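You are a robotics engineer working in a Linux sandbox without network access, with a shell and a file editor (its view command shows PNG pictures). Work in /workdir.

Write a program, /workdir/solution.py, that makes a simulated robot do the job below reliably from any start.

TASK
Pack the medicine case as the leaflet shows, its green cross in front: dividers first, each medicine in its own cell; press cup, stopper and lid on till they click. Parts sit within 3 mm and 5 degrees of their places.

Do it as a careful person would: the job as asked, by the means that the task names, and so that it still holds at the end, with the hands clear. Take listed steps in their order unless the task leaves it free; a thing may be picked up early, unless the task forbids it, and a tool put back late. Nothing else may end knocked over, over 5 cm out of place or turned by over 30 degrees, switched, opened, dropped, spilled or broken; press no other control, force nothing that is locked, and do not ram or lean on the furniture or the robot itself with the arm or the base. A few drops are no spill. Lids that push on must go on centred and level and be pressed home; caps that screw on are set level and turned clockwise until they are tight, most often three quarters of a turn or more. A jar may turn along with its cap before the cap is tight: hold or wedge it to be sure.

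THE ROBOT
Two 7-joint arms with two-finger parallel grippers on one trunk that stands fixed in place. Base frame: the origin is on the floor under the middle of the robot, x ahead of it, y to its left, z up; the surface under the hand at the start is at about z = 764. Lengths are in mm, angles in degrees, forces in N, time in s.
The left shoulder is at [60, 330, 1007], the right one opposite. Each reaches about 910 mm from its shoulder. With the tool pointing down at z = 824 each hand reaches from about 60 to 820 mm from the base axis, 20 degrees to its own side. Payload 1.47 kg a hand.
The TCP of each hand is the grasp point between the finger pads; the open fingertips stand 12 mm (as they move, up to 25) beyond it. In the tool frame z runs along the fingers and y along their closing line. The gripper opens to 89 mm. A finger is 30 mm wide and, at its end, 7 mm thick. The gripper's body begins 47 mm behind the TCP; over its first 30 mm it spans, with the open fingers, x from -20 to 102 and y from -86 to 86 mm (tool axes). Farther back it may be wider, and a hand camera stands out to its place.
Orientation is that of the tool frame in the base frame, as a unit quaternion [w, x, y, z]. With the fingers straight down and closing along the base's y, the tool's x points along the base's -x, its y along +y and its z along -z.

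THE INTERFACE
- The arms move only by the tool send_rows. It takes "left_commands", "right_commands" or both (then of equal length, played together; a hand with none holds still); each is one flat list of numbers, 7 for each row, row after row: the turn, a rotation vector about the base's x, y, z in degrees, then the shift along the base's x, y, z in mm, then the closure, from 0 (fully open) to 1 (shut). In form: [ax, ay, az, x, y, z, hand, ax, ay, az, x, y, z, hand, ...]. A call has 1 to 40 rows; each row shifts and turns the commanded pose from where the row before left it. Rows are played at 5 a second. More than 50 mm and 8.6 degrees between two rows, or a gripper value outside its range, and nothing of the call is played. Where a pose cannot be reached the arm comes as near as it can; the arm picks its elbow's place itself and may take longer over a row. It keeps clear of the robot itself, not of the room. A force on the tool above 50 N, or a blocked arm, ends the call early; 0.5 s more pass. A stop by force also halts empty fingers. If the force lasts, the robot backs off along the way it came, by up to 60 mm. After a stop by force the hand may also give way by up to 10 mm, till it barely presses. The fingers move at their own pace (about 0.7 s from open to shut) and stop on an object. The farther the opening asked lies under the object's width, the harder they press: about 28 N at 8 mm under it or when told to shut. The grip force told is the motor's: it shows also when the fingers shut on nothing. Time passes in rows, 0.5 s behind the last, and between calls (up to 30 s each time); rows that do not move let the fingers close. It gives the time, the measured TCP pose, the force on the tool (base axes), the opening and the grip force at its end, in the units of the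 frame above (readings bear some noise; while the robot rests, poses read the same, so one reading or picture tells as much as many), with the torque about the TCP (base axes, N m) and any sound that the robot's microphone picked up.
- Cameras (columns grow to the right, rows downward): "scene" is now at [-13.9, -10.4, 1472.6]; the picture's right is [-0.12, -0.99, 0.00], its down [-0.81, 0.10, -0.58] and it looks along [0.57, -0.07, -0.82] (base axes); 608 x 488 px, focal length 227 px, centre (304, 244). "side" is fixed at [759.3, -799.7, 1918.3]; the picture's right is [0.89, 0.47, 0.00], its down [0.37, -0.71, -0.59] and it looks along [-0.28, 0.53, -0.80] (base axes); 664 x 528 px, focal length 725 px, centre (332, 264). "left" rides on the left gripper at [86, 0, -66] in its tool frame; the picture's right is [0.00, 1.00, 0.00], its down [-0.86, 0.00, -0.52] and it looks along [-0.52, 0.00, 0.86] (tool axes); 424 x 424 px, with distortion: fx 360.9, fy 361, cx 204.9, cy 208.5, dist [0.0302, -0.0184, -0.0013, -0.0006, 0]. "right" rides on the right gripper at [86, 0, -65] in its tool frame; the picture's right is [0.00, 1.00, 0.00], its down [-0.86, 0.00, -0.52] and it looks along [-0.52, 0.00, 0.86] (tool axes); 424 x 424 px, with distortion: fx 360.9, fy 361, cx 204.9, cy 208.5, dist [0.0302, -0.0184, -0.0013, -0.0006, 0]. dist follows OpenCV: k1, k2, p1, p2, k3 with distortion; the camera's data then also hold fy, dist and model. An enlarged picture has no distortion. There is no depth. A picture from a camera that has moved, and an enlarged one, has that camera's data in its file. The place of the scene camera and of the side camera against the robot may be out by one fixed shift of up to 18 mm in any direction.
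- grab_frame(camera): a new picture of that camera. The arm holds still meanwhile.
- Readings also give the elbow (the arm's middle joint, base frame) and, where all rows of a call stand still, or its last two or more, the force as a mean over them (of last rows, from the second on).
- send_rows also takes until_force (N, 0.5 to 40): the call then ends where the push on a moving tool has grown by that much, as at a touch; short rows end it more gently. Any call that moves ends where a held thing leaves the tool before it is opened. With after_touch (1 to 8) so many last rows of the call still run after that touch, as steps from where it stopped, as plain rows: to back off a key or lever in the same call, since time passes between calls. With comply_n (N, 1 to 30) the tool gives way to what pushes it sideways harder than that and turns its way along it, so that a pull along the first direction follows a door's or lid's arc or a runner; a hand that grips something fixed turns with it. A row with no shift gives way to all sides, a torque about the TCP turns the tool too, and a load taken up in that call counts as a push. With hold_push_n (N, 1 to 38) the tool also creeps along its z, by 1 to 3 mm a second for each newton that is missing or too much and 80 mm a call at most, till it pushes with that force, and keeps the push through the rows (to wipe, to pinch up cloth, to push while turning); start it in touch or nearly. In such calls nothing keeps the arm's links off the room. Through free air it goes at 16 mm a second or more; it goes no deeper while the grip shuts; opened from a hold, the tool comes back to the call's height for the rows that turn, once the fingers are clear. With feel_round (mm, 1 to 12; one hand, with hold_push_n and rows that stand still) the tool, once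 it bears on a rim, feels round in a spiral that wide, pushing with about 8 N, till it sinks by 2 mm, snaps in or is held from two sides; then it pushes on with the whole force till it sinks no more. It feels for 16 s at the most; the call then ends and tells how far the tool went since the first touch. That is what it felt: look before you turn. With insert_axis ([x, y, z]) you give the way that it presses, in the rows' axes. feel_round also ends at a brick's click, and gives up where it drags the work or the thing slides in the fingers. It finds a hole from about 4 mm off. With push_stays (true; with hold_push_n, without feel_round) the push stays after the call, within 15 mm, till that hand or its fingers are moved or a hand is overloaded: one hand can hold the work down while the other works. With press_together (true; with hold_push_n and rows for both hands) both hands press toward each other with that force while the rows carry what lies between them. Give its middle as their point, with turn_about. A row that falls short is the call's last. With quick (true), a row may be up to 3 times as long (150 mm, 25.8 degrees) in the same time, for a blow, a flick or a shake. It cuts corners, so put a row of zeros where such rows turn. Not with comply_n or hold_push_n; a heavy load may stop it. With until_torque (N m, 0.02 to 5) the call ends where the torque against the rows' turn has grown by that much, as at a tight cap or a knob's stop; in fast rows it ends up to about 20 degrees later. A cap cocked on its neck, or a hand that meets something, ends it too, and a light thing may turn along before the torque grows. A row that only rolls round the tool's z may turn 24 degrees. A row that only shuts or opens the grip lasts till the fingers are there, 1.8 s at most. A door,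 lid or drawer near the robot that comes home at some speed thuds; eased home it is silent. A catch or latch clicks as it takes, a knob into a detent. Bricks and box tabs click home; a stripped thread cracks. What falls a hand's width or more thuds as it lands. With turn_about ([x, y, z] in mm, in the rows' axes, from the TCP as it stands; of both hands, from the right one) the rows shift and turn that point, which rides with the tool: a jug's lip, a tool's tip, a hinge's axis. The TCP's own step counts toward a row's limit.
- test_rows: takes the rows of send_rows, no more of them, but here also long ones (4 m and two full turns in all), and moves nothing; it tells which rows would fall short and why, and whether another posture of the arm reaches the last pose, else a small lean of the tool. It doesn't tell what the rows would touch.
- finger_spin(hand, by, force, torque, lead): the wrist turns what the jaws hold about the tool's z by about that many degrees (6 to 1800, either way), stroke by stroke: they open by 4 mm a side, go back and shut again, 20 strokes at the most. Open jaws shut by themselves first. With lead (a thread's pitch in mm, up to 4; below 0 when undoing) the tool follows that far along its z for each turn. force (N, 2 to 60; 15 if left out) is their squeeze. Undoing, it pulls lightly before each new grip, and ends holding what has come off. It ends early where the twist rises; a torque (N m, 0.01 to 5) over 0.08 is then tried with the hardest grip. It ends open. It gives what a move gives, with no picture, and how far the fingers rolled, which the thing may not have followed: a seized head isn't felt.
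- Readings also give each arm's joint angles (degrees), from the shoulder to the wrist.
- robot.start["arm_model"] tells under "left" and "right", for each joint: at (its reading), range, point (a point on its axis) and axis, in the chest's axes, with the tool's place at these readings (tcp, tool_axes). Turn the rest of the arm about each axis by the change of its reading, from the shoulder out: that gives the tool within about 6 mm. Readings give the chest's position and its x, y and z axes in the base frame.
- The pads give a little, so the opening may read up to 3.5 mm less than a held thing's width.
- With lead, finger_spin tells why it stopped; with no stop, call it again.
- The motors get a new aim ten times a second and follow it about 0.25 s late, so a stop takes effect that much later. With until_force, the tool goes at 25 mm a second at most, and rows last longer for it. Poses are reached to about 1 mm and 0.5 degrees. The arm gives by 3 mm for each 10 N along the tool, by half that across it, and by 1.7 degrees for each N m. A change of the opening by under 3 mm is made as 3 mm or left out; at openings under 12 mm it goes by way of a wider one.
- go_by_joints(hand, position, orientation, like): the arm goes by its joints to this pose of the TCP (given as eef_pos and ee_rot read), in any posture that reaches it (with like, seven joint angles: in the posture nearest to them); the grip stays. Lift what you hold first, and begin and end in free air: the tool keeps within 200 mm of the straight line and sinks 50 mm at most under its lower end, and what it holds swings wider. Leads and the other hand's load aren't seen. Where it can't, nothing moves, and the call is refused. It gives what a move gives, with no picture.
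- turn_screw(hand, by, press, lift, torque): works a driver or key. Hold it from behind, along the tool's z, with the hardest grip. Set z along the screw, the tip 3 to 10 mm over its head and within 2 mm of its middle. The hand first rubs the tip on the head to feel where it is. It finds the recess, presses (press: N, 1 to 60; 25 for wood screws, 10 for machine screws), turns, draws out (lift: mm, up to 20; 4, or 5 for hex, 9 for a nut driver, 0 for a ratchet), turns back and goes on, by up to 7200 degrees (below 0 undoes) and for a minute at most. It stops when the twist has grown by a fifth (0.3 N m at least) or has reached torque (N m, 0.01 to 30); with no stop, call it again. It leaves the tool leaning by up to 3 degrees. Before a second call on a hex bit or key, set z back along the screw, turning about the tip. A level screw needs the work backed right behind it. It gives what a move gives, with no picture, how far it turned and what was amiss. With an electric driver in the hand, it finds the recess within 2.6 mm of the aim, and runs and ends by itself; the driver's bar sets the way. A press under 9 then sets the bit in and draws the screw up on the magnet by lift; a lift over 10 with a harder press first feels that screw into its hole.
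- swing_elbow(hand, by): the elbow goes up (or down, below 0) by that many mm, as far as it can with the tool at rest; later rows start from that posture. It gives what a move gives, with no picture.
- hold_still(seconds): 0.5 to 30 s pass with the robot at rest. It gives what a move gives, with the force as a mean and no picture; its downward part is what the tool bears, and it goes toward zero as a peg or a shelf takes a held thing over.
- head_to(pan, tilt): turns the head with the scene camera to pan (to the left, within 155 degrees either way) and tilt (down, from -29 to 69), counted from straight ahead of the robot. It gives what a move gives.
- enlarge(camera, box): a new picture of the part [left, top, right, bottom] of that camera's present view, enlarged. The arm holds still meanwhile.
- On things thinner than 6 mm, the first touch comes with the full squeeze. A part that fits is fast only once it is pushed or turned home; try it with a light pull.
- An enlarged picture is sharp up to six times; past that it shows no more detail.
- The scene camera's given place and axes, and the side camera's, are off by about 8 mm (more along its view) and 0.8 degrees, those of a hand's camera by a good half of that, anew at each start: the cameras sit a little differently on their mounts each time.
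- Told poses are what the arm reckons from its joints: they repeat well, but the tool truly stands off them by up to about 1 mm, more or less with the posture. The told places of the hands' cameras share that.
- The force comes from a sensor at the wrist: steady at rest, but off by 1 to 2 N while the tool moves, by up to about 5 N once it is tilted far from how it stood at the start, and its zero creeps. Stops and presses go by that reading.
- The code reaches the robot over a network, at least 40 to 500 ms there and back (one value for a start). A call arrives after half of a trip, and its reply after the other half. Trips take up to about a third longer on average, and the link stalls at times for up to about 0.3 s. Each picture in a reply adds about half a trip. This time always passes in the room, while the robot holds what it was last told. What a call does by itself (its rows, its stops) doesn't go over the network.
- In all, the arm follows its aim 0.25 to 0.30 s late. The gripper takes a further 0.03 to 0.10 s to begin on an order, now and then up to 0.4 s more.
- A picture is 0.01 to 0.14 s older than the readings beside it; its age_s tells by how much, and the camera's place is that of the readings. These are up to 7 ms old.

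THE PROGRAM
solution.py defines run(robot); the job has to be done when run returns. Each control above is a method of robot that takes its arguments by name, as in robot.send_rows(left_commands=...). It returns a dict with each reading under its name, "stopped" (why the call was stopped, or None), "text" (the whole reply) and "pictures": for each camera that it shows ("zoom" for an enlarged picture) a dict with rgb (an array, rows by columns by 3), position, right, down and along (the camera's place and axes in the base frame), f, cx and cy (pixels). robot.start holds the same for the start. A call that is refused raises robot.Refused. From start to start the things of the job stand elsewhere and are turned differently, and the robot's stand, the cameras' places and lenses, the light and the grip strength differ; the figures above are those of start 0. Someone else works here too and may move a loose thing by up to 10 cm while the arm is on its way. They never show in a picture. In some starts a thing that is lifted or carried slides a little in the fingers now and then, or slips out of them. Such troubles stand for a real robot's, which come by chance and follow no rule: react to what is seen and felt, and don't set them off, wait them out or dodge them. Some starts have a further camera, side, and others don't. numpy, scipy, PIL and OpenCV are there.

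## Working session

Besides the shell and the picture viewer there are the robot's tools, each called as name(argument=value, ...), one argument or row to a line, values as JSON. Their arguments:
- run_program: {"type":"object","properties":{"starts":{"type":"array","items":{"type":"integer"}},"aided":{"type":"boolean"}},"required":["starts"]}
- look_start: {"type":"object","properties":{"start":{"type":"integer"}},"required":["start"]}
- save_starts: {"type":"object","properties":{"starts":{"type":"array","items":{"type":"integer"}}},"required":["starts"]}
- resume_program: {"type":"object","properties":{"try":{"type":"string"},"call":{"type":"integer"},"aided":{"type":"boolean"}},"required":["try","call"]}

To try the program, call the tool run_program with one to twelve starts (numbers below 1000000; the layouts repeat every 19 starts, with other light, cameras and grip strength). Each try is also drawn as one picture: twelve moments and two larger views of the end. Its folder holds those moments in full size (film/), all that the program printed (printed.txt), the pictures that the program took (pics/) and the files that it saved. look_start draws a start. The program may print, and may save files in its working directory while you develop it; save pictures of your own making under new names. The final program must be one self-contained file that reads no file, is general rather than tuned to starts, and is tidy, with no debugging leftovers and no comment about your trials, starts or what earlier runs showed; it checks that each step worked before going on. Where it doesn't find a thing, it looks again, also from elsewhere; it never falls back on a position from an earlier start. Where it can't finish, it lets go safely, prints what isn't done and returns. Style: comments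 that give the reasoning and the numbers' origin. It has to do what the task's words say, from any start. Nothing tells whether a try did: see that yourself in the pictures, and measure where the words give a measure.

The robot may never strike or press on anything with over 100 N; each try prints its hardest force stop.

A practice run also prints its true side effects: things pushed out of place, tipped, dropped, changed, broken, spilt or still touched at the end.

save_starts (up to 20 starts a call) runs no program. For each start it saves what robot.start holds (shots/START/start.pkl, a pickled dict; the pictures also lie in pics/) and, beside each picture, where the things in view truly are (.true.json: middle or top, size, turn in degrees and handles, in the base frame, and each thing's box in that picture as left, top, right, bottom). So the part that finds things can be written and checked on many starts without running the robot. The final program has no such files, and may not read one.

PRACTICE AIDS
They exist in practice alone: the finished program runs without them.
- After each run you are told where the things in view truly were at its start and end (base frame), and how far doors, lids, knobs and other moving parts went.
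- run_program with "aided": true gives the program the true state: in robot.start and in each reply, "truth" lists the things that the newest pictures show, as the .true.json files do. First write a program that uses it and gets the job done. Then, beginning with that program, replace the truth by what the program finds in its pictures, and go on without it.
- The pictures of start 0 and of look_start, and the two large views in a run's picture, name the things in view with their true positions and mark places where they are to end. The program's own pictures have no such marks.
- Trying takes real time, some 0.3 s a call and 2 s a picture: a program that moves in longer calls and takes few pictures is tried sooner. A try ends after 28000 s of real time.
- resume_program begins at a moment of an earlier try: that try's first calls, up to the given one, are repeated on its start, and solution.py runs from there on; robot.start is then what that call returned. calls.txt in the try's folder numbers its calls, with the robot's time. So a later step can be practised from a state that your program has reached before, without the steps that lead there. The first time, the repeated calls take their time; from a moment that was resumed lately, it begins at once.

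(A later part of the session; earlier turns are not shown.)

```bash
cd /workdir && cat src/c_vision.py
```

```text
# ------------------------------------------------------------------------------------ seeing

# Middle and spread of the hue, least and most saturation and most brightness of the parts'
# colours, measured against the case's white. The wood has hue 25 to 31 and saturation under 0.52.
COLOURS = {"brown": (12, 13, 0.3, 2, 0.45), "orange": (23, 11, 0.64, 2, 9),
           "yellow": (46, 9, 0.55, 2, 9), "green": (122, 28, 0.25, 2, 9),
           "teal": (172, 14, 0.28, 2, 9), "blue": (219, 15, 0.3, 2, 9),
           "purple": (276, 24, 0.25, 2, 9), "pink": (341, 17, 0.27, 0.54, 9),
           "red": (1, 11, 0.53, 2, 9), "wood": (28, 8, 0.32, 0.6, 9)}


class Camera:
    """What is learnt about one camera: its seat on its mount, its carrier's error, its white."""

    def __init__(self, name):
        self.name, self.seat, self.offset, self.white = name, np.eye(4), np.eye(4), None


class View:
    """One undistorted picture with its camera's pose, and the (shape, pose) of the grippers."""

    def __init__(self, picture, camera, grippers=()):
        self.camera, self.grippers = camera, list(grippers)
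        self.rgb = picture["rgb"].astype(np.float32)
        axes = np.array([picture["right"], picture["down"], picture["along"]]).T
        self.told = pose(picture["position"], Rotation.from_matrix(axes).as_matrix())
        self.f, self.centre = picture["f"], np.array([picture["cx"], picture["cy"]]) - 0.5
        self.size = np.array(self.rgb.shape[1::-1])
        # In logarithms an edge is as strong in shade as in light.
        self.log = cv2.GaussianBlur(np.log(self.rgb + 14), (0, 0), 0.8)
        self.masks = {}

    @property
    def pose(self):
        return self.camera.offset @ self.told @ self.camera.seat

    @property
    def eye(self):
        return self.pose[:3, 3]

    def project(self, points, camera_pose=None):
        q = apply(inverse(self.pose if camera_pose is None else camera_pose), points)
        return self.centre + self.f * q[..., :2] / np.maximum(q[..., 2:], 1)

    def on_level(self, pixels, z):
        """Where the rays through these pixels meet the height z."""
        pixels = np.asarray(pixels, float)
        rays = np.c_[(pixels - self.centre) / self.f, np.ones(len(pixels))] @ self.pose[:3, :3].T
        return self.eye + rays * (z - self.eye[2]) / np.minimum(rays[:, 2:], -0.01)

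    def pixels_per_mm(self, point):
        return self.f / max(apply(inverse(self.pose), point)[2], 1)

    def contains(self, pixels, border=0):
        return ((pixels >= border) & (pixels <= self.size - 1 - border)).all(-1)

    def mask(self, colour):
        """From 0 to 1 for each pixel: how surely it has this colour."""
        if colour not in self.masks:
            rgb = cv2.GaussianBlur(self.rgb + 1, (0, 0), 1.0) / self.camera.white
            hue, saturation, value = cv2.split(cv2.cvtColor(rgb, cv2.COLOR_RGB2HSV))
            if colour == "white":       # the tablecloth is pale too, but 8 % short of green
                pinkness = (rgb[..., 0] + rgb[..., 2]) / 2 / rgb[..., 1] - 1
                tests = [(0.04 - np.abs(pinkness)) / 0.025, (0.22 - saturation) / 0.06,
                         (value - 0.35) / 0.1]
            else:
                middle, spread, dull, vivid, brightest = COLOURS[colour]
                tests = [(spread - np.abs((hue - middle + 180) % 360 - 180)) / 4,
                         (saturation - dull) / 0.08, (vivid - saturation) / 0.08,
                         (brightest - value) / 0.08, (value - 0.1) / 0.05]
            self.masks[colour] = np.clip(0.5 + np.min(tests, axis=0), 0, 1)
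        return self.masks[colour]

    def silhouette(self, things):
        image = np.zeros(self.rgb.shape[:2], np.uint8)
        for shape, T in things:
            paint(image, self.project, shape, T)
        return image


def paint(image, project, shape, T):
    for solid in shape.solids:
        corners = np.clip(project(apply(T, solid.points)), -9000, 9000)
        cv2.fillConvexPoly(image, cv2.convexHull((corners * 8).astype(np.int32)), 1, shift=3)


def sample(image, pixels):
    pixels = pixels.astype(np.float32)
    return cv2.remap(image, pixels[..., 0], pixels[..., 1], cv2.INTER_LINEAR,
                     borderMode=cv2.BORDER_REPLICATE)


def smooth_rows(rows, sigma):
    return cv2.GaussianBlur(rows, (2 * math.ceil(3 * sigma) + 1, 1), sigma,
                            borderType=cv2.BORDER_REPLICATE)


class Traces:
    """A model's visible edges in one view, and what the picture holds along a line across each.

    `strength[i, k]` tells how much the picture looks like an edge at `offsets[k]` pixels from the
    i-th edge point; `slopes[i]` how far that point moves across its edge as the pose is nudged.
    """

    def __init__(self, view, shape, T, others, reach):
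        self.view, self.scale = view, view.pixels_per_mm(apply(T, shape.middle))
        local, along, outward, colours = shape.edges(apply(inverse(T), view.eye))
        points = apply(T, local)
        pixels = view.project(points)
        tangents = view.project(apply(T, local + along)) - pixels
        keep = view.contains(pixels, 3) & (np.linalg.norm(tangents, axis=1) > 0.15 * self.scale)
        keep[keep] = ~hidden(view.eye, points[keep], [(shape, T)], 0.25)
        keep[keep] = ~hidden(view.eye, points[keep], list(others) + view.grippers, -0.7)
        self.local, self.points, self.pixels = local[keep], points[keep], pixels[keep]
        self.count, self.colours = int(keep.sum()), colours[keep]
        if not self.count:
            return
        tangents = unit(tangents[keep])
        normals = tangents[:, ::-1] * [1, -1]
        out = view.project(self.points + outward[keep] @ T[:3, :3].T) - self.pixels
        self.normals = normals * np.where((normals * out).sum(1) < 0, -1, 1)[:, None]
        self.half = int(reach * self.scale) + 6
        self.offsets = np.arange(-self.half, self.half + 1)
        self.line = self.pixels[:, None] + self.offsets[:, None] * self.normals[:, None]
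        span = float(np.clip(0.5 * self.scale, 0.8, 2.5))    # averaging along the edge, for grain
        profile = sum(sample(view.log, self.line + k * span * tangents[:, None])
                      for k in (-1, 0, 1)) / 3
        self.gradient = np.linalg.norm(np.gradient(profile, axis=1), axis=2)
        # Wood grain and shading are soft slopes: only what stands out from its flanks counts.
        crisp = self.gradient - cv2.erode(self.gradient, np.ones((1, 7), np.uint8))
        self.strength = (crisp / (crisp + 0.03)).astype(np.float32)
        about = apply(T, shape.middle)
        moves = [np.broadcast_to(axis, self.points.shape) for axis in (X, Y, Z)]
        moves += [np.cross(axis, self.points - about) * math.pi / 180 for axis in (X, Y, Z)]
        self.slopes = np.array([((view.project(self.points + 0.1 * m) - self.pixels)
                                 * self.normals).sum(1) * 10 for m in moves]).T

    def colour_steps(self, width):
        """High where the part's colour lies just inside an outline and not just outside it."""
        steps = np.zeros_like(self.strength)
        width = max(2, round(width * self.scale))
        kernel = np.r_[np.ones(width), 0, -np.ones(width)].astype(np.float32)[None] / width
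        for colour in set(self.colours) - {None}:
            rows = self.colours == colour
            steps[rows] = cv2.filter2D(sample(self.view.mask(colour), self.line[rows]), -1, kernel,
                                       borderType=cv2.BORDER_REPLICATE)
        return steps

    def nearest_edges(self, within):
        """For each point the offset (px) of the best edge about `within` mm of it, and its worth."""
        g = self.gradient
        peaks = np.zeros(g.shape, bool)
        peaks[:, 1:-1] = (g[:, 1:-1] >= g[:, :-2]) & (g[:, 1:-1] > g[:, 2:])
        nearness = np.exp(-0.5 * (self.offsets / max(within * self.scale, 0.9)) ** 2)
        worth = peaks * self.strength * nearness
        rows, k = np.arange(self.count), np.clip(worth.argmax(1), 1, len(self.offsets) - 2)
        left, top, right = g[rows, k - 1], g[rows, k], g[rows, k + 1]
        fraction = np.clip((right - left) / (2 * (2 * top - left - right) + 1e-9), -0.5, 0.5)
        return self.offsets[k] + fraction, worth[rows, k]


def moved(shape, T, step):
    """T shifted by step[:3] and turned by step[3:] about the shape's middle."""
    about = apply(T, shape.middle)
    return nudged(pose(about), step) @ pose(-about) @ T


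def fit(shape, T, views, freedom, others=(), search=True):
    """The pose near T at which the model's edges lie best on the pictures' edges, and how well.

    The columns of `freedom` (6 x n) are the steps by which T may be wrong. They are searched at
    random, ever more narrowly, for the best sum of edge and colour evidence; least squares on the
    nearest edges then finishes. The quality is the mean edge strength at the model's edges.
    """
    random, start = np.random.default_rng(0), T
    to_free = np.linalg.pinv(freedom)
    span = np.linalg.norm(freedom[:3], axis=0) + np.linalg.norm(freedom[3:], axis=0) * shape.radius / 80
    widest = span.max()

    def traces(reach):
        found = [Traces(view, shape, T, others, reach) for view in views]
        return [t for t in found if t.count > 5]

    def drift():
        return to_free @ np.r_[apply(T, shape.middle) - apply(start, shape.middle),
                               difference(T, start)[3:]]

    reach = widest
    while search and reach > 0.9:
        seen = traces(1.6 * reach)
        if not seen:
            return T, 0.0
        best, spread = np.zeros(len(span)), np.minimum(1, reach / span)
        for narrowing in (1, 0.5, 0.25):
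            blur = max(reach * narrowing / 7, 0.2)
            tries = best + random.uniform(-1, 1, (700, len(span))) * spread * narrowing
            tries[0] = best
            score = -0.01 * ((tries + drift()) ** 2).sum(1)
            for t in seen:
                rows = np.arange(0, t.count, 1 + t.count // 220)
                width = max(blur * t.scale, 0.6)
                edges = cv2.dilate(t.strength, np.ones((1, 2 * int(width) + 1), np.uint8))
                evidence = smooth_rows(edges, width) + t.colour_steps(4 * blur)
                k = np.rint(tries @ (t.slopes[rows] @ freedom).T).astype(int) + t.half
                score += evidence[rows, np.clip(k, 0, 2 * t.half)].mean(1) / len(seen)
            best = tries[score.argmax()]
        T = moved(shape, T, freedom @ best)
        reach *= 0.45
    for within in (0.9, 0.6, 0.4, 0.3):
        seen = traces(3 * within)
        if not seen:
            return T, 0.0
        A, b = [np.eye(len(span))], [-drift()]
        for t in seen:
            offset, worth = t.nearest_edges(within)
            weight = np.sqrt(worth) / max(0.4 * t.scale, 0.7)
            A.append(t.slopes @ freedom * weight[:, None])
            b.append(offset * weight)
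        T = moved(shape, T, freedom @ np.linalg.lstsq(np.vstack(A), np.concatenate(b), rcond=None)[0])
    seen = traces(1)
    worth = [t.nearest_edges(0.4)[1] for t in seen]
    return T, float(np.concatenate(worth).mean()) if seen else 0.0


def free(shift, rise, tilt, yaw):
    """Freedom for `fit`, in the base's axes; what is given as 0 is held fixed."""
    steps = np.diag([shift, shift, rise, tilt, tilt, yaw]).astype(float)
    return steps[:, steps.any(0)]



def calibrate(shape, views, poses):
    """Sets the camera's seat from views of one fixed thing, and returns that thing's pose.

    `poses` are the fits in the single views, which disagree as long as the seat is wrong. The
    unknowns are scaled by how wrong each may be: the seat by the interface's 4 mm and 0.5 degrees,
    the thing (which stands level) by much more, each told pose of the arm by a little.
    """
    seen = []
    for view, T in zip(views, poses):
        t = Traces(view, shape, T, (), 1)
        offset, worth = t.nearest_edges(0.4)
        seen.append((t.local, t.pixels + offset[:, None] * t.normals, t.normals, np.sqrt(worth) * 0.7))
    scale = np.r_[[4] * 3, [0.5] * 3, [30] * 3, 0.1, 0.1, 3, ([0.4] * 3 + [0.1] * 3) * len(views)]
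    start = pose(np.mean([T[:3, 3] for T in poses], axis=0), turn(Z, heading(poses[0][:3, 0])))

    def misfit(unknowns):
        seat, thing, *errors = (unknowns * scale).reshape(-1, 6)
        seat, T, rows = nudged(np.eye(4), seat), nudged(start, thing), [unknowns]
        for view, error, (local, pixels, normals, weight) in zip(views, errors, seen):
            expected = view.project(apply(T, local), nudged(view.told, error) @ seat)
            rows.append(((expected - pixels) * normals).sum(1) * weight)
        return np.concatenate(rows)

    seat, thing = (least_squares(misfit, np.zeros(len(scale))).x * scale)[:12].reshape(2, 6)
    views[0].camera.seat = nudged(np.eye(4), seat)
    return nudged(start, thing)
```

```bash
cd /workdir && cat src/d_arm.py src/e_parts.py
```

```text
# ------------------------------------------------------------------------------------- arms

FULL_OPENING = 88.9
ROW_SHIFT, ROW_TURN, MOST_ROWS = 45.0, 8.0, 40      # a little under the interface's limits
CAMERA_AT = np.array([86.0, 0.0, -66.0])            # in the tool frame, as the interface tells
CAMERA_ALONG = np.array([-0.518, 0.0, 0.855])
WRIST_BEHIND, WRIST_ASIDE = 247.0, 76.0             # from the TCP to joint 6, from arm_model
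LONGEST_REACH = 636.0                               # shoulder to joint 6; 649 is fully stretched
JOINT_MARGIN = np.array([20, 10, 20, 8, 40, 10, 20])    # the arm picks its own elbow: leave room


def fingertip(opening):
    """How far the fingertips stand beyond the TCP; they swing on links 55 mm long."""
    return math.sqrt(55 ** 2 - (opening / 2 - 9) ** 2) - 30


@functools.lru_cache(maxsize=None)
def gripper(opening):
    """The gripper in the tool frame: its fingers, the whole of it, and points all over it."""
    y, tip = opening / 2, fingertip(opening)
    pads, links = [], []
    for s in (-1, 1):
        pads += [box(31, (s * y, s * (y + 6.5)), (tip - 39, tip)),
                 box(16, (s * (y + 6.5), s * (y + 12.5)), (tip - 40, tip - 7.5))]
        knee = (52 + 0.4 * opening, -39 - 0.34 * opening)
        outline = [(13.5, y + 4.5, tip - 40), (13.5, y + 17.5, tip - 40), (6, y + 12.5, tip - 22),
                   (7, knee[0], knee[1] + 6), (7, knee[0], knee[1] - 8), (15, 20, -75), (15, 50, -85)]
        links += [Solid([(t * a, s * b, c) for a, b, c in outline for t in (-1, 1)])]
    body = [Solid([(s * x, t * 50, z) for x, z in ((20, -47), (33, -150))
                   for s in (-1, 1) for t in (-1, 1)]),
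            Solid([(x, s * 15, z) for x, z in ((68, -52), (88, -47), (103, -66), (103, -92), (30, -90),
                                               (30, -150)) for s in (-1, 1)]),     # camera, bracket
            box((-57, -30), 50, (-118, -80)),
            lathe(None, (41, -260), (41, -150), sides=12)]
    points = ([s.surface(4.5) for s in pads] + [s.surface(8) for s in links]
              + [s.surface(13) for s in body])
    return Shape(*pads, *links), Shape(*pads, *links, *body), np.vstack(points)


def capsule(a, b, radius):
    corners = unit(np.array([d for d in itertools.product((-1, 0, 1), repeat=3) if any(d)], float))
    return Solid(np.vstack([a + radius * corners, b + radius * corners]))


class Link:
    """The robot, with its latest readings and the sounds heard so far."""

    def __init__(self, robot):
        self.robot, self.readings, self.sounds = robot, dict(robot.start), []

    def call(self, control, **arguments):
        try:
            reply = getattr(self.robot, control)(**arguments)
        except self.robot.Refused as refusal:
            raise Trouble(f"{control} was refused: {refusal}") from None
        self.readings.update(reply)
        if reply.get("heard"):
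            self.sounds.append(str(reply["heard"]))
        return reply


class Arm:
    """One arm. Rows are steps from the commanded pose, so that pose is tracked in `aim`.

    `held` is None, or the part in the fingers, whose pose in the tool frame is `in_hand`.
    """

    def __init__(self, link, name):
        self.link, self.name, self.camera = link, name, Camera(name)
        self.side = 1 if name == "left" else -1
        start = link.robot.start
        self.model = {k: np.array(v) for k, v in start["arm_model"][name].items()}
        self.chest = pose(start["chest position"], np.array(start["chest axes"]).T)
        self.shoulder = apply(self.chest, self.model["point"][0])
        self.aim, self.asked = self.pose, self.opening
        self.held = self.in_hand = None

    def reading(self, what):
        return np.array(self.link.readings[f"{self.name}_{what}"], float)

    @property
    def pose(self):
        w, x, y, z = self.reading("ee_rot")
        told = pose(self.reading("eef_pos"), Rotation.from_quat([x, y, z, w]).as_matrix())
        return self.camera.offset @ told

    @property
    def opening(self):
        return float(self.reading("gripper_width"))

    @property
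    def force(self):
        return self.reading("wrist_force")

    def forward(self, joints):
        """The tool's pose at these joint angles, and each joint's axis and a point on it."""
        T, axes, points = self.chest, [], []
        turns = Rotation.from_rotvec(self.model["axis"] * (joints - self.model["at"])[:, None],
                                     degrees=True).as_matrix()
        for R, axis, point in zip(turns, self.model["axis"], self.model["point"]):
            axes.append(T[:3, :3] @ axis)
            points.append(apply(T, point))
            T = T @ pose(point - R @ point, R)
        tool = T @ pose(self.model["tcp"], self.model["tool_axes"].T)
        return tool, np.array(axes), np.array(points)

    def bones(self, joints):
        """The shoulder, the elbow, the two wrist joints and the gripper's root."""
        tool, _, points = self.forward(joints)
        return np.vstack([points[[1, 3, 5]], apply(tool, [[0, 0, -WRIST_BEHIND], [0, 0, -150]])])

    def body(self):
        """The whole arm as the other arm's obstacle: its links are some 100 mm thick."""
        bones = self.bones(self.reading("joint angles"))
        hand = Solid(apply(self.pose, box((-85, 130), 230, (-150, 50)).points))
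        links = [capsule(a, b, 85) for a, b in zip(bones, bones[1:])]
        return Shape(hand, *links), np.eye(4)

    def stretch(self, T):
        """The least distance from the shoulder to the wrist with which the tool can be at T."""
        d = T[:3, 3] - WRIST_BEHIND * T[:3, 2] - self.shoulder
        along = d @ T[:3, 2]
        return math.hypot(along, math.sqrt(max(d @ d - along ** 2, 0)) - WRIST_ASIDE)

    def posture(self, T, margin=1.0):
        """Joint angles for T with the elbow straight up; None if they are near their limits."""
        if not 140 + 35 * margin < self.stretch(T) < LONGEST_REACH + 10 * (1 - margin):
            return None
        d = T[:3, 3] - WRIST_BEHIND * T[:3, 2] - self.shoulder
        joints = np.array([-self.side * heading(d), 15, 0, 100, 0, 65, 0.0])
        free = [0, 1, 3, 4, 5, 6]
        for count in range(30):
            tool, axes, points = self.forward(joints)
            if count == 0:      # begin with joint 7 on the right side of its circle
                x = T[:3, 0] - T[:3, 2] * (T[:3, 0] @ tool[:3, 2]) / max(T[:3, 2] @ tool[:3, 2], 0.3)
                joints[6] = math.degrees(math.atan2(np.cross(tool[:3, 0], x) @ axes[6],
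                                                    tool[:3, 0] @ x))
                continue
            error = difference(T, tool) * [1, 1, 1, 4, 4, 4]    # a degree counts as 4 mm
            if np.abs(error).max() < 0.3:
                joints[6] = (joints[6] + 180) % 360 - 180
                low, high = self.model["range"].T
                room = np.minimum(joints - low, high - joints)
                return joints if (room > margin * JOINT_MARGIN).all() else None
            J = np.c_[np.cross(axes, tool[:3, 3] - points) * math.pi / 180, 4 * axes][free].T
            step = np.linalg.solve(J.T @ J + 0.02 * np.eye(6), J.T @ error)
            joints[free] += step * min(1, 25 / np.abs(step).max())
            joints[3] = max(joints[3], 26)      # keep the elbow bent the usual way
        return None

    def rows_through(self, poses, step):
        told = inverse(self.camera.offset)
        rows, last = [], self.aim
        closure = float(np.clip(1 - self.asked / FULL_OPENING, 0, 1))
        for T in poses:
            d = difference(told @ T, told @ last)
            count = max(1, math.ceil(max(np.linalg.norm(d[:3]) / step,
                                         np.linalg.norm(d[3:]) / ROW_TURN)))
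            rows += [[*map(float, d[3:] / count), *map(float, d[:3] / count), closure]] * count
            last = T
        return rows

    def move(self, *poses, step=ROW_SHIFT, touch=None):
        """Goes straight through the poses; with `touch` (N), True if that force ended the move."""
        rows = self.rows_through(poses, step)
        options = {"until_force": float(touch)} if touch else {}
        for first in range(0, len(rows), MOST_ROWS):
            flat = sum(rows[first:first + MOST_ROWS], [])
            reply = self.link.call("send_rows", **{f"{self.name}_commands": flat}, **options)
            short = [text for key, text in reply.items() if "out of reach" in key]
            if reply["stopped"] or short:
                self.aim = self.pose        # after a stop the robot commands where it has got to
                if touch and "as much as was asked" in str(reply["stopped"]):
                    return True
                raise Trouble(f"the {self.name} arm stopped: {reply['stopped'] or short[0]}")
        self.aim = poses[-1]
        return False

    def open_to(self, width):
        self.asked = min(width, FULL_OPENING)
        self.move(self.aim)

    def raise_elbow(self):
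        """The elbow wanders sideways under rows; `posture` and `bones` count on its being up."""
        clean = self.posture(self.aim, margin=0)
        if clean is not None and np.abs(self.reading("joint angles") - clean)[2:].max() > 30:
            self.link.call("swing_elbow", hand=self.name, by=150)

    def go_by_joints(self, T):
        told = inverse(self.camera.offset) @ T
        x, y, z, w = Rotation.from_matrix(told[:3, :3]).as_quat()
        self.link.call("go_by_joints", hand=self.name, position=told[:3, 3].tolist(),
                       orientation=[w, x, y, z], like=self.posture(T, margin=0).tolist())
        self.aim = self.pose


# -------------------------------------------------------------------------------- the parts
# All sizes were measured in the hand cameras' pictures. The case's frame has its origin under the
# middle of its foot, x away from the green cross and y to the left, as the leaflet shows it.

FLOOR, RIM = 4.0, 40.0              # heights in the case
ROW, PITCH = 27.25, 50.75           # the cells' middles: x is +-ROW, and PITCH apart along y
BOARD_STEP = 8.0                    # the case stands on a board this thick, on the table

# The table and the board with the blocks that hold the case's corners, in the case's frame.
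GROUND = Shape(box(3000, 3000, (-500, -BOARD_STEP)), box((-110, 220), 840, (-BOARD_STEP, 0)),
               box(134, 228, (0, 12)))
CASE = Shape(box(112, 206, (0.7, 4.7), "white"), *frame(112, 206, 3, (4.7, RIM), "white"), spacing=4)
LEAFLET = Shape(Solid([(x, y, z) for x, z in ((-96.5, 0), (55, 262), (96.5, 0)) for y in (-210, 210)],
                      "white"), spacing=8)
HANDLE = Shape(bevelled(12, 79, (74, 84), 1.2, "teal"), box(12, (-39, -31), (58.4, 75), "teal"),
               box(12, (31, 39), (58.4, 75), "teal"))
LID = Shape(*HANDLE.solids, *frame(120, 213.6, 3.2, (0, 11.3), "teal"), box(112, 206, (8, 58.4)),
            spacing=4)
LONG_DIVIDER = Shape(
    plate((-96.5, 0), (96.5, 0), (99.5, 3), (99.5, 17), (-99.5, 17), (-99.5, 3)),
    *[plate((a, 17), (b, 17), (b, 34), (a, 34))
      for a, b in ((-99.5, -52.75), (-48.75, -2), (2, 48.75), (52.75, 99.5))], spacing=3)
SHORT_DIVIDER = Shape(
    plate((-52.5, 17), (52.5, 17), (52.5, 34), (-52.5, 34)),
    *[plate((2 * s, 0), (49.5 * s, 0), (52.5 * s, 3), (52.5 * s, 17), (2 * s, 17)) for s in (-1, 1)])


def bottle(colour, radius, shoulder, cap_radius, neck, height, cap_colour=None):
    body = lathe(colour, (radius - 2, 0), (radius, 2), *shoulder, (cap_radius, neck))
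    cap = lathe(cap_colour or colour, (cap_radius, neck), (cap_radius, height - 1.5),
                (cap_radius - 1.5, height))
    return Shape(body, cap)


# A way to hold a part: the point between the pads, the width there, how far the fingertips reach
# past that point, the side that the camera is on when the part stands (as for pointing_down), how
# far under the width to close (9 mm gives the full 28 N; card and thin plastic get half), and a cost.
Hold = collections.namedtuple("Hold", "point width bite yaw squeeze cost")


class Part:
    """A thing to pack. `pose` is where it was last measured, None while that isn't known.

    `kind` tells its symmetry and how it can rest; `marker` is the piece of it that has its colour,
    and `label` how far white counts as its own. `goal` is its place in the case's frame, or in that
    of the part `base`, and `entry` how far above that place it first can touch anything.
    """

    def __init__(self, name, kind, colour, shape, holds, goal, entry=RIM - FLOOR, clicks=False,
                 base=None, marker=None, label=0.75):
        self.name, self.kind, self.colour, self.shape, self.holds = name, kind, colour, shape, holds
        self.goal, self.entry, self.clicks, self.base = goal, entry, clicks, base
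        self.marker, self.label = marker or shape, label
        self.pose = self.last_seen = None
        self.ruled_out = []
        self.packed = self.clicked = False

    @property
    def thing(self):
        return self.shape, self.pose

    @property
    def symmetries(self):
        return [pose(R=turn(Z, yaw)) for yaw in range(0, 360, 15 if self.kind == "round" else 180)]


def leaflet_steps():
    """The parts in the leaflet's order."""
    def cell(row, column):
        return pose([row * ROW, (1.5 - column) * PITCH, FLOOR])

    def round_part(name, shape, holds, goal, **more):
        holds = [Hold(Z * z, width, bite, 0, squeeze, cost)
                 for cost, (z, width, bite, squeeze) in enumerate(holds)]
        return Part(name, "round", shape.solids[0].colour, shape, holds, goal, **more)

    def carton(name, colour, goal):
        holds = [Hold(Z * z, width, 9, yaw, 4, cost) for z, cost in ((55, 0), (44, 1))
                 for width, yaw in ((31, 0), (42, 90))]
        return Part(name, "carton", colour, Shape(box(42, 31, (0, 64), colour)), holds, goal)

    def divider(name, shape, offsets, goal):
        holds = [Hold(np.array([0, y, 25.5]), 3, 8.5, 90, 9, 0) for y in offsets]
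        return Part(name, "divider", "teal", shape, holds, goal, label=0)

    tube = round_part("tablet tube", Shape(Pipe(lathe("orange", (16.7, 0), (18, 1.4), (18, 58)), 15.8)),
                      [(49, 36, 9, 4.5), (38, 36, 9, 4.5)], cell(1, 2))
    syrup = round_part("syrup", bottle("brown", 20, [(20, 48)], 11.6, 56.5, 74, "white"),
                       [(66, 23.2, 7, 9), (40, 40, 8, 9)], cell(1, 0))
    stopper = Shape(lathe("white", (13.5, 0), (15.5, 3), (15.5, 8)),
                    lathe("white", (18, 8), (18, 18.5), (16.5, 20)))
    return [
        divider("long divider", LONG_DIVIDER, [0], pose([0, 0, FLOOR])),
        # A short divider is held beside its middle, where it has to come down on the long one.
        *[divider(f"short divider {k + 1}", SHORT_DIVIDER, [-26.5, 26.5],
                  pose([0, (k - 1) * PITCH, FLOOR], turn(Z, 90))) for k in range(3)],
        carton("plasters", "red", cell(1, 3)),
        tube,
        round_part("gauze", Shape(lathe("white", (16, 0), (18, 2), (18, 60), (16, 62))),
                   [(52, 36, 9, 4.5), (40, 36, 9, 4.5)], cell(1, 1)),
        syrup,
        round_part("stopper", stopper, [(14.5, 36, 5, 9)], pose(Z * 50), entry=8, clicks=True, base=tube),
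        round_part("cup", Shape(lathe("pink", (15.1, 0), (14.65, 19.5))), [(14, 29.6, 5, 4.5)],
                   pose(Z * 57), entry=17, clicks=True, base=syrup, label=0),
        round_part("balm", bottle("green", 20, [(20, 36.5), (19.2, 41.2)], 15, 46, 60),
                   [(54, 30, 6, 9), (32, 40, 8, 9)], cell(-1, 3)),
        round_part("lotion", bottle("purple", 20, [(20, 50)], 11.4, 58, 76),
                   [(68, 22.8, 7, 9), (41, 40, 8, 9)], cell(-1, 2)),
        carton("saline", "yellow", cell(-1, 1)),
        round_part("eye drops", bottle("blue", 17.5, [(17.5, 40)], 8.9, 47.5, 66),
                   [(58, 17.8, 7, 9), (34, 35, 8, 9)], cell(-1, 0)),
        Part("lid", "lid", "teal", LID, [Hold(Z * 79, 12, 9, 90, 9, 0), Hold(Z * 78, 79, 8, 0, 9, 2)],
             pose(Z * (RIM - 8)), entry=8, clicks=True, marker=HANDLE, label=0)]
```

```bash
cd /workdir && cat src/f_find.py src/g_cell.py
```

```text
# ---------------------------------------------------------------------------- finding parts

class Patch:
    """The piece of a view round a point, coarsely sampled, as evidence for or against a part."""

    def __init__(self, view, part, near, reach, others):
        self.view, self.marker, self.near = view, part.marker, near
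        self.grain = max(part.marker.radius / 40, 1.25)         # mm a pixel
        self.margin = math.ceil(reach / self.grain)
        self.inner = math.ceil((1.2 * part.marker.radius + 5) / self.grain)
        self.step, self.origin = self.grain * view.pixels_per_mm(near), view.project(near)
        steps = np.arange(-self.inner - self.margin, self.inner + self.margin + 1) * self.step
        pixels = self.origin + np.dstack(np.meshgrid(steps, steps))
        depth = view.f / view.pixels_per_mm(near)
        coarse = pixels[::2, ::2]
        points = apply(view.pose, np.dstack([(coarse - view.centre) / view.f,
                                             np.ones(coarse.shape[:2])]).reshape(-1, 3) * depth)
        behind = hidden(view.eye, points, list(others) + view.grippers, -1).reshape(coarse.shape[:2])
        behind = behind.repeat(2, 0).repeat(2, 1)[:len(steps), :len(steps)]
        self.seen = (view.contains(pixels) & ~behind).astype(np.float32)
        self.colour = sample(view.mask(part.colour), pixels) * self.seen
        self.own = np.maximum(self.colour, part.label * sample(view.mask("white"), pixels) * self.seen)

    def contrast(self, R, shifts):
        """For the marker turned by R and shifted from `near`: colour inside less colour round it.

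        Returned with the share of the marker that is in sight, as the weight of this view.
        """
        inside = np.zeros((2 * self.inner + 1,) * 2, np.uint8)
        paint(inside, lambda p: (self.view.project(p) - self.origin) / self.step + self.inner,
              self.marker, pose(self.near - R @ self.marker.middle, R))
        ring = cv2.dilate(inside, np.ones((3, 3), np.uint8), iterations=round(4 / self.grain)) - inside
        at = np.rint((self.view.project(self.near + shifts) - self.origin) / self.step).astype(int)
        u, v = np.clip(at + self.margin, 0, 2 * self.margin).T

        def mean(image, where):
            return cv2.matchTemplate(image, where / np.float32(max(where.sum(), 1)), cv2.TM_CCORR)[v, u]

        # White counts as a label only beside enough of the part's own colour.
        own = np.minimum(mean(self.own, inside), 2.5 * mean(self.colour, inside))
        seen = mean(self.seen, inside)
        return own - mean(self.colour, ring) * seen, seen


def contrast(patches, R, shifts):
    colour, seen = np.array([patch.contrast(R, shifts) for patch in patches]).sum(0)
    return colour / (seen + 0.1 + 0.03 * len(patches)), seen


def rest_turns(part, closely):
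    """The turns in which a part may be found: standing, lying, and from close by also leaning."""
    def about_z(R, step, whole=360):
        return [turn(Z, yaw) @ R for yaw in range(0, whole, step)]

    if part.kind == "lid":
        return about_z(np.eye(3), 6, 180)
    if part.kind == "divider":
        return about_z(np.eye(3), 5, 180) + about_z(turn(Y, 90), 6)
    if part.kind == "carton":
        turns = [R for side in (np.eye(3), turn(X, 90), turn(Y, 90)) for R in about_z(side, 18, 180)]
        leaning = [turn(axis, 18) for axis in (X, Y, -X, -Y)]
        return turns + [R @ standing for R in leaning * closely for standing in turns[:10]]
    turns = [np.eye(3)] + about_z(turn(X, 90), 30)
    if part.name in ("stopper", "cup", "tablet tube"):
        turns += [turn(X, 180)]
    return turns + [R for tilt in (15, 30, 50) * closely for R in about_z(turn(X, tilt), 30)]


Sighting = collections.namedtuple("Sighting", "pose edges colour seen")


def judge(part, T, views, others):
    """How well the pictures bear out this pose.

    `edges` is the mean edge strength, `colour` the contrast (both about 0.7 where the part truly
    is, under 0.4 elsewhere), and `seen` the share of the part in sight, summed over the views.
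    """
    worth = [t.nearest_edges(0.4)[1] for t in (Traces(v, part.shape, T, others, 1) for v in views)
             if t.count > 5]
    middle = apply(T, part.marker.middle)
    patches = [Patch(v, part, middle, 1, others) for v in views if v.contains(v.project(middle), -99)]
    if not worth or not patches:
        return Sighting(T, 0.0, 0.0, 0.0)
    colour, seen = contrast(patches, T[:3, :3], np.zeros((1, 3)))
    return Sighting(T, float(np.concatenate(worth).mean()), float(colour[0]), float(seen[0]))


def merit(sighting):
    return sighting.edges + 0.7 * sighting.colour


def guesses(part, near, reach, views, others, levels, closely):
    """Poses near a point that match the colour's outline, best first, each with its contrast."""
    views = [view for view in views if view.contains(view.project(near), -15)]
    patches = [Patch(view, part, near, 1.3 * reach + 12, others) for view in views]
    steps = np.arange(-reach, reach + 1, 2.5)
    grid = np.array(list(itertools.product(steps, steps, levels)))
    found = []
    for R in rest_turns(part, closely) if views else []:
        middle = R @ part.marker.middle
        shifts = grid + Z * (middle[2] - (part.shape.points @ R[2]).min() - near[2])
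        scores = contrast(patches, R, shifts)[0]
        found.append((scores.max(), pose(near + shifts[scores.argmax()] - middle, R)))
    return sorted(found, key=lambda item: -item[0])


def blobs(part, view, known, level):
    """Where things of the part's colour and about its size are, outside the known things."""
    mask = (view.mask(part.colour) > 0.5) & (view.silhouette(list(known) + view.grippers) == 0)
    mask = cv2.morphologyEx(mask.astype(np.uint8), cv2.MORPH_OPEN, np.ones((2, 2), np.uint8))
    mask = cv2.morphologyEx(mask, cv2.MORPH_CLOSE, np.ones((3, 3), np.uint8))
    _, _, stats, centres = cv2.connectedComponentsWithStats(mask)
    points = view.on_level(centres[1:], level)
    sizes = np.sort(np.ptp(part.marker.points, axis=0))
    return [p for p, area in zip(points, stats[1:, cv2.CC_STAT_AREA])
            if 0.3 * sizes[0] * sizes[1] < area / view.pixels_per_mm(p) ** 2 < 2.5 * sizes[1] * sizes[2]]


def tilt(T):
    return angle_between(T[:3, 2], Z)


def turn_between(part, A, B):
    """The angle between two poses of a part, leaving out what its symmetry hides."""
    if part.kind == "round":
        return angle_between(A[:3, 2], B[:3, 2])
    return min(np.linalg.norm(turn_vector(A[:3, :3] @ turn(Z, yaw) @ B[:3, :3].T)) for yaw in (0, 180))


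def gap_between(part, A, B):
    return np.linalg.norm(apply(A, part.shape.middle) - apply(B, part.shape.middle))


def best_fit(part, starts, views, others):
    """Fits the first few starts that differ, and returns the best Sighting.

    A part that seems to stand nearly straight is also fitted standing quite straight, and that
    likelier pose is preferred: on squat white parts a wrong tilt can fit almost as well.
    """
    tried, found = [], []
    lean = 2 if part.kind in ("divider", "lid") else 9
    yaw = {"round": 0, "carton": 9}.get(part.kind, 4)
    for T in starts:
        if len(tried) < 5 and all(turn_between(part, T, t) > 12 or gap_between(part, T, t) > 5
                                  for t in tried):
            tried.append(T)
            T = fit(part.shape, T, views, free(3, 3, lean, yaw if tilt(T) < 10 else 9), others)[0]
            found.append(judge(part, T, views, others))
    best = max(found, key=merit)
    for T in [s.pose for s in found if tilt(s.pose) < 16]:
        T = moved(part.shape, T, np.r_[0, 0, 0, unit(np.cross(T[:3, 2], Z)) * tilt(T)])
        straight = judge(part, fit(part.shape, T, views, free(3, 3, 0, yaw / 2), others)[0], views, others)
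        if merit(straight) > merit(best) - 0.035 * (tilt(best.pose) > 0.01):
            best = straight
    return best


# ----------------------------------------------------------------- getting about and looking

TABLE = 764.0               # as the task tells; only the first look for the case counts on it
CLEAR = 15.0                # what free travel keeps from everything
LINK_RADIUS = 58.0

# Other people's things stand round the work: the hands keep out of there (base frame).
CLUTTER = Shape(box(3000, (680, 1500), (0, 1100)), box(3000, (-1500, -680), (0, 1100)),
                box((930, 1500), 3000, (0, 1100)))

# Spots to look down on, in the case's frame: first the board, and farther out if a part is missing.
SURVEY = [(30, 270), (130, 60), (-30, -200), (170, -220), (170, -410), (-30, -420)]
WIDER = [(0, 0), (-140, -100), (-140, -330), (290, -300), (70, -540), (-120, 250), (200, 330), (40, 480)]


def case_in(view, level):
    """The Sightings of the case in one view, best first: a pale oblong with dark wood round it."""
    grain = 3.0
    xs, ys = np.arange(200, 900, grain), np.arange(-450, 450, grain)
    pixels = view.project(np.dstack([*np.meshgrid(xs, ys, indexing="ij"),
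                                     np.full((len(xs), len(ys)), level + RIM)]))
    pale = sample(view.rgb.min(2), pixels) * view.contains(pixels)
    dx, dy = np.mgrid[-48:49, -48:49] * grain
    scores = []
    for yaw in range(0, 180, 6):
        across, along = np.abs(np.dstack([dx, dy]) @ turn(Z, yaw)[:2, :2]).transpose(2, 0, 1)
        beyond = np.maximum(across - 56, along - 103)
        inside, ring = beyond < 0, (beyond > 6) & (beyond < 30)
        score = cv2.filter2D(pale, -1, (inside / inside.sum() - ring / ring.sum()).astype(np.float32))
        i, j = np.unravel_index(score.argmax(), score.shape)
        scores.append((score[i, j], pose([xs[i], ys[j], level], turn(Z, (yaw + 90) % 180 - 90))))
    fits = []
    for _, T in sorted(scores, key=lambda item: -item[0])[:4]:
        T = fit(CASE, T, [view], free(14, 14, 1, 4))[0]
        fits.append(fit(CASE, T, [view], free(2, 3, 1, 1)))
    return max(fits, key=lambda item: item[1])


class Workcell:
    """What is known of the scene, and the means to move about in it and to look at it."""

    def __init__(self, robot):
        self.link = Link(robot)
        self.arms = [Arm(self.link, "left"), Arm(self.link, "right")]
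        self.parts = leaflet_steps()
        self.case, self.furniture = None, []

    def other(self, arm):
        return self.arms[arm is self.arms[0]]

    def arms_by_distance(self, point):
        return sorted(self.arms, key=lambda arm: np.linalg.norm(arm.shoulder - point))

    def things(self, *without):
        """All that is known to stand on the table."""
        without += tuple(arm.held for arm in self.arms)
        return ([(CASE, self.case)] + self.furniture
                + [part.thing for part in self.parts if part.pose is not None and part not in without])

    def obstacles(self, *without):
        return [(GROUND, self.case), (CLUTTER, np.eye(4))] + self.things(*without)

    # ---- travel

    def room(self, arm, T, joints, obstacles, opening=None, enough=CLEAR):
        """How near the arm at T comes to the obstacles; with its load, unless `opening` is given."""
        points = gripper(round(opening or arm.opening))[2]
        if arm.held and not opening:
            points = np.vstack([points, apply(arm.in_hand, arm.held.shape.surface)])
        bones = arm.bones(joints)[1:4]
        along = np.vstack([np.linspace(a, b, n) for a, b, n in zip(bones, bones[1:], (9, 3))])
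        enough = clearance(along, obstacles, enough + LINK_RADIUS) - LINK_RADIUS
        return clearance(apply(T, points), obstacles, enough)

    def clear_way(self, arm, keys, obstacles):
        """Poses through the keys, evenly in the joints (so always in reach); None if not clear."""
        postures = [arm.posture(T, margin=0) for T in keys]
        if any(joints is None for joints in postures):
            return None
        ends = [(keys[k], self.room(arm, keys[k], postures[k], obstacles)) for k in (0, -1)]
        way = []
        for A, B, a, b in zip(keys, keys[1:], postures, postures[1:]):
            step = difference(B, A)
            count = math.ceil(max(np.linalg.norm(step[:3]) / 35, np.abs(b - a).max() / 7, 0.001))
            for k in range(1, count + 1):
                joints = a + (b - a) * k / count
                T = B if k == count else arm.forward(joints)[0]
                # Close to its ends the way can't have more room than they have.
                need = min(room - 1.5 + 0.06 * np.linalg.norm(T[:3, 3] - end[:3, 3])
                           for end, room in ends)
                if self.room(arm, T, joints, obstacles) < min(need, CLEAR):
                    return None
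                way.append(T)
        return way

    def routes(self, arm, goal):
        """Ways to the goal, as key poses: straight, then ever higher, then by the arm's own side."""
        def raised(T, height):
            T = shifted(T, Z * max(height - T[2, 3], 0))
            inward = unit((arm.shoulder - T[:3, 3]) * [1, 1, 0])
            return shifted(T, inward * 1.3 * max(arm.stretch(T) - LONGEST_REACH, 0))

        yield [arm.aim, goal]
        heights = self.case[2, 3] + np.array([150, 190, 240, 310])
        for height in heights:
            yield [arm.aim, raised(arm.aim, height), raised(goal, height), goal]
        for height in heights[1:]:
            hub = pose([380, arm.side * 280, height], pointing_down(0))
            yield [arm.aim, raised(arm.aim, height), hub, raised(goal, height), goal]

    def travel(self, arm, goal, may_park=True):
        """Takes the arm to the goal through free air; parks the other arm if that is in the way."""
        other = self.other(arm)
        obstacles = self.obstacles() + [other.body()]
        joints = arm.posture(goal, margin=0)
        if joints is not None and self.room(arm, goal, joints, [other.body()]) >= CLEAR:
            for keys in self.routes(arm, goal):
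                way = self.clear_way(arm, keys, obstacles)
                if way:
                    for first in range(0, len(way), 14):
                        arm.move(*way[first:first + 14])
                        arm.raise_elbow()
                    return
        if not may_park or np.allclose(other.aim, self.parked(other), atol=1):
            raise Trouble(f"there is no clear way for the {arm.name} arm")
        self.travel(other, self.parked(other), may_park=False)
        self.travel(arm, goal, may_park=False)

    @staticmethod
    def parked(arm):
        """High at the arm's own side, out of the head camera's view and the other arm's way."""
        return pose([330, arm.side * 470, 1090], pointing_down(arm.side * 20))

    # ---- pictures

    def picture(self, arm, zoom=1.0):
        """The middle of the hand camera's view; an enlarged picture comes without distortion."""
        edge = round(212 * (1 - 1 / max(zoom, 1)))
        reply = self.link.call("enlarge", camera=arm.name, box=[edge, edge, 424 - edge, 424 - edge])
        grippers = [(gripper(round(a.opening))[a is not arm], a.pose) for a in self.arms]
        return View(reply["pictures"]["zoom"], arm.camera, grippers)

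    def face(self, arm, points, distance, slant, cost=lambda sight: 0, screens=(), may_park=True):
        """Turns the arm's camera on the points from about `slant` degrees off the vertical.

        Of the poses in reach it takes the one that needs little motion, has few of the points
        behind the `screens`, and has a low `cost` for its line of sight.
        """
        middle, options = (points.min(0) + points.max(0)) / 2, []
        obstacles = self.obstacles() + [self.other(arm).body()] * (not may_park)
        for yaw, lean in itertools.product(range(0, 360, 15), range(-24, 70, 11)):
            R = pointing_down(yaw, lean)
            sight = R @ CAMERA_ALONG
            T = pose(middle - sight * distance - R @ CAMERA_AT, R)
            if arm.stretch(T) < LONGEST_REACH:
                step = difference(T, arm.aim)
                options.append((((angle_between(sight, -Z) - slant) / 18) ** 2 + cost(sight)
                                + np.linalg.norm(step[:3]) / 500 + np.linalg.norm(step[3:]) / 200
                                + 4 * hidden(middle - sight * distance, points, screens, 0).mean(), T))
        tries = 0
        for _, T in sorted(options, key=lambda item: item[0]):
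            joints = arm.posture(T)
            if joints is not None and self.room(arm, T, joints, obstacles, enough=30) >= 30:
                try:
                    return self.travel(arm, T, may_park)
                except Trouble:
                    tries += 1
                    if tries == 4:
                        break
        raise Trouble(f"the {arm.name} camera has no place to look from")

    def look_down_on(self, spot):
        """A wide view of a spot on the table, by the nearer hand."""
        point = np.r_[spot[:2], self.case[2, 3]]
        arm = self.arms_by_distance(point)[0]
        self.face(arm, point[None], 400, 10)
        return self.picture(arm)

    # ---- learning the scene

    def get_ready(self):
        """Parks the arms, finds the case and the leaflet, and calibrates the hand cameras."""
        for arm in self.arms:
            arm.open_to(FULL_OPENING)
            arm.move(pose(self.parked(arm)[:3, 3], arm.aim[:3, :3]))
            arm.go_by_joints(self.parked(arm))
        head = self.find_case()
        self.find_leaflet(head)
        seen_by_head = self.case
        for arm in self.arms:
            self.case = self.calibrate_camera(arm)
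            if arm is self.arms[0]:
                seen_by_left = self.case
        # Each arm is out by up to 1 mm in its own way. The right one's frame is taken as true.
        left = self.arms[0]
        left.camera.offset = self.case @ inverse(seen_by_left)
        left.aim = left.camera.offset @ left.aim
        head.camera.offset = self.case @ inverse(seen_by_head)
        self.find_leaflet(head)

    def find_case(self):
        """Finds the case roughly, with the head camera, and returns that view."""
        for pan, box_ in ((0, [130, 120, 480, 400]), (20, [100, 90, 510, 420]), (-20, [100, 90, 510, 420])):
            self.link.call("head_to", pan=pan, tilt=50)
            view = View(self.link.call("enlarge", camera="scene", box=box_)["pictures"]["zoom"],
                        Camera("scene"))
            T, edges = case_in(view, TABLE + BOARD_STEP)
            if edges > 0.45:
                self.case = pose(T[:3, 3], turn(Z, heading(T[:3, 0])))
                view.camera.white = self.white_in([view], [T])
                # The near wall is in sight: if it bears no cross, the case's front is its far side.
                cross = apply(T, box(0.1, 16, (12, 28)).surface(2) - 56 * X)
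                if sample(view.mask("green"), view.project(cross)[None]).mean() < 0.08:
                    self.case = self.case @ pose(R=turn(Z, 180))
                return view
        raise Trouble("the case was not found")

    @staticmethod
    def white_in(views, poses):
        """The colour of the empty case's floor."""
        floor = Shape(box(60, 150, (4, 5)))
        return np.median(np.vstack([view.rgb[view.silhouette([(floor, T)]) > 0]
                                    for view, T in zip(views, poses)]), axis=0)

    def find_leaflet(self, view):
        """The leaflet's stand is the one tall thing near the parts; it faces the robot from behind."""
        starts = [pose(self.case[:3, 3] + [x, y, -BOARD_STEP])
                  for x in (330, 370, 410) for y in range(-90, 100, 45)]
        fits = [fit(LEAFLET, T, [view], free(24, 0, 0, 7)) for T in starts]
        T = max(fits, key=lambda item: item[1])[0]
        self.furniture = [(LEAFLET, fit(LEAFLET, T, [view], free(4, 2, 0.5, 2))[0])]

    def calibrate_camera(self, arm):
        """Calibrates a hand's camera on the empty case, and returns the case's pose as it sees it."""
        middle = apply(self.case, Z * 15)
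        ahead, views, poses = heading(middle - arm.shoulder), [], []
        for yaw, lean in ((140, 0), (75, 10), (0, 50), (0, 20), (-75, 15), (-140, 5)):
            for more in (0, 10, -10, 20, -20):
                R = pointing_down(ahead + arm.side * yaw, lean + more)
                T = pose(middle - R @ (CAMERA_ALONG * 300 + CAMERA_AT), R)
                joints = arm.posture(T)
                if joints is not None and self.room(arm, T, joints, self.obstacles(), enough=50) >= 50:
                    self.travel(arm, T)
                    view = self.picture(arm, 1.2 if views else 1)
                    T, edges = case_in(view, self.case[2, 3])
                    if edges > 0.55:
                        if T[:3, 0] @ self.case[:3, 0] < 0:
                            T = T @ pose(R=turn(Z, 180))
                        views.append(view)
                        poses.append(T)
                        middle = apply(T, Z * 15)
                    break
        if len(views) < 3:
            raise Trouble(f"the {arm.name} camera could not be calibrated")
        arm.camera.white = self.white_in(views, poses)
        self.travel(arm, self.parked(arm))
        return calibrate(CASE, views, poses)

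    # ---- finding the parts

    def levels(self, point):
        """The heights at which something may rest there: on the table, the board, or other things."""
        heights = [-BOARD_STEP, -BOARD_STEP / 2, 0]
        for shape, T in self.things():
            if shape in (CASE, LID) and (np.abs(apply(inverse(T), point)[:2]) < [70, 115]).all():
                heights = [0, FLOOR, 15, 26, 38, 48, 58, 68]
        return self.case[2, 3] + np.array(heights)

    def take_stock(self, views):
        """Looks for the loose parts in these views: the missing ones, and any that has been moved.

        Known things are blanked out, so the order runs from the plainest to those that a piece of
        another part could pass for.
        """
        loose = [p for p in self.parts if not p.packed and all(p is not a.held for a in self.arms)]
        for part in sorted(loose, key=lambda p: (p.colour == "white", -p.shape.radius)):
            others, least = self.things(part), 0.68
            if part.pose is not None:
                old = judge(part, part.pose, views, others)
                if old.seen > 0.9 and old.colour < 0.15 and old.edges < 0.35:
                    part.pose = None
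                else:
                    least = max(1.0, merit(old) + 0.1)
            known = [t for t in self.things() if t[0] is not CASE or part.colour == "white"]
            spots, found = list(part.ruled_out), []
            for view in views:
                for near in blobs(part, view, known, self.case[2, 3] + 0.8 * part.marker.middle[2]):
                    if (all(np.linalg.norm((near - spot)[:2]) > 20 for spot in spots)
                            and CLUTTER.distance(near) > 0 and near[0] > 150):
                        spots.append(near)
                        found += guesses(part, near, 20, views, others, self.levels(near), False)[:1]
            starts = [T for score, T in sorted(found, key=lambda item: -item[0]) if score > 0.25]
            sightings = [best_fit(part, [T], views, others) for T in starts[:4]]
            # What only one view shows is less sure: pale patches pass for the white parts.
            best = max(sightings, key=lambda s: merit(s) + 0.1 * min(s.seen, 2), default=None)
            if best and merit(best) > least:
                part.pose = best.pose
                part.last_seen = apply(best.pose, part.shape.middle)

    def survey(self):
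        views = [self.look_down_on(apply(self.case, [*spot, 0])) for spot in SURVEY]
        self.take_stock(views)

    def search(self, part):
        """Looks for a missing part, from where it was last seen outward."""
        last = self.case[:3, 3] if part.last_seen is None else part.last_seen
        spots = [last] + [apply(self.case, [*spot, 0]) for spot in SURVEY + WIDER]
        views = []
        for spot in sorted(spots, key=lambda spot: np.linalg.norm((spot - last)[:2])):
            try:
                views.append(self.look_down_on(spot))
            except Trouble:
                continue
            self.take_stock(views[-3:])
            if part.pose is not None:
                return
        part.ruled_out = []
        raise Trouble(f"the {part.name} was not found")

    def measure(self, part):
        """Measures a part from two sides, close by. False if it isn't where it was thought to be."""
        near, others = apply(part.pose, part.marker.middle), self.things(part)
        arm, views = self.arms_by_distance(near)[0], []
        points = apply(part.pose, part.shape.surface[::7])

        def cost(sight):
            """The second view has to differ from the first, and a divider must not be edge-on."""
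            alike = sum(max(0, 50 - angle_between(sight, v.pose[:3, 2])) for v in views) / 10
            return alike + (part.kind == "divider") * 6 * max(0, 0.35 - abs(sight @ part.pose[:3, 0]))

        if arm.asked < FULL_OPENING:
            self.open_wide(arm)
        for _ in range(2):
            self.face(arm, points, 200 + 1.1 * part.shape.radius, 33, cost, others)
            views.append(self.picture(arm))
        starts = [part.pose] + [T for _, T in guesses(part, near, 15, views, others, self.levels(near), True)]
        best = best_fit(part, starts, views, others)
        there = merit(best) > 0.72 and all(judge(part, best.pose, [v], others).edges > 0.3 for v in views)
        self.note("measure", part, best)
        part.pose = best.pose if there else None
        if there:
            part.last_seen, part.ruled_out = apply(best.pose, part.shape.middle), []
        else:
            part.ruled_out.append(near)
            part.packed = False
        self.take_stock(views)
        return there

    def open_wide(self, arm):
        """Opens the empty fingers out of the camera's view, higher up if there is no room here."""
        for rise in (0, 30, 60):
            T = shifted(arm.aim, Z * rise)
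            joints = arm.posture(T, margin=0)
            if joints is not None and self.room(arm, T, joints, self.obstacles(), FULL_OPENING) > 8:
                if rise:
                    arm.move(T)
                return arm.open_to(FULL_OPENING)

    def locate(self, part):
        for _ in range(6):
            if part.pose is None:
                self.search(part)
            if self.measure(part):
                return
        raise Trouble(f"the {part.name} could not be measured")

    def note(self, *what):
        pass
```

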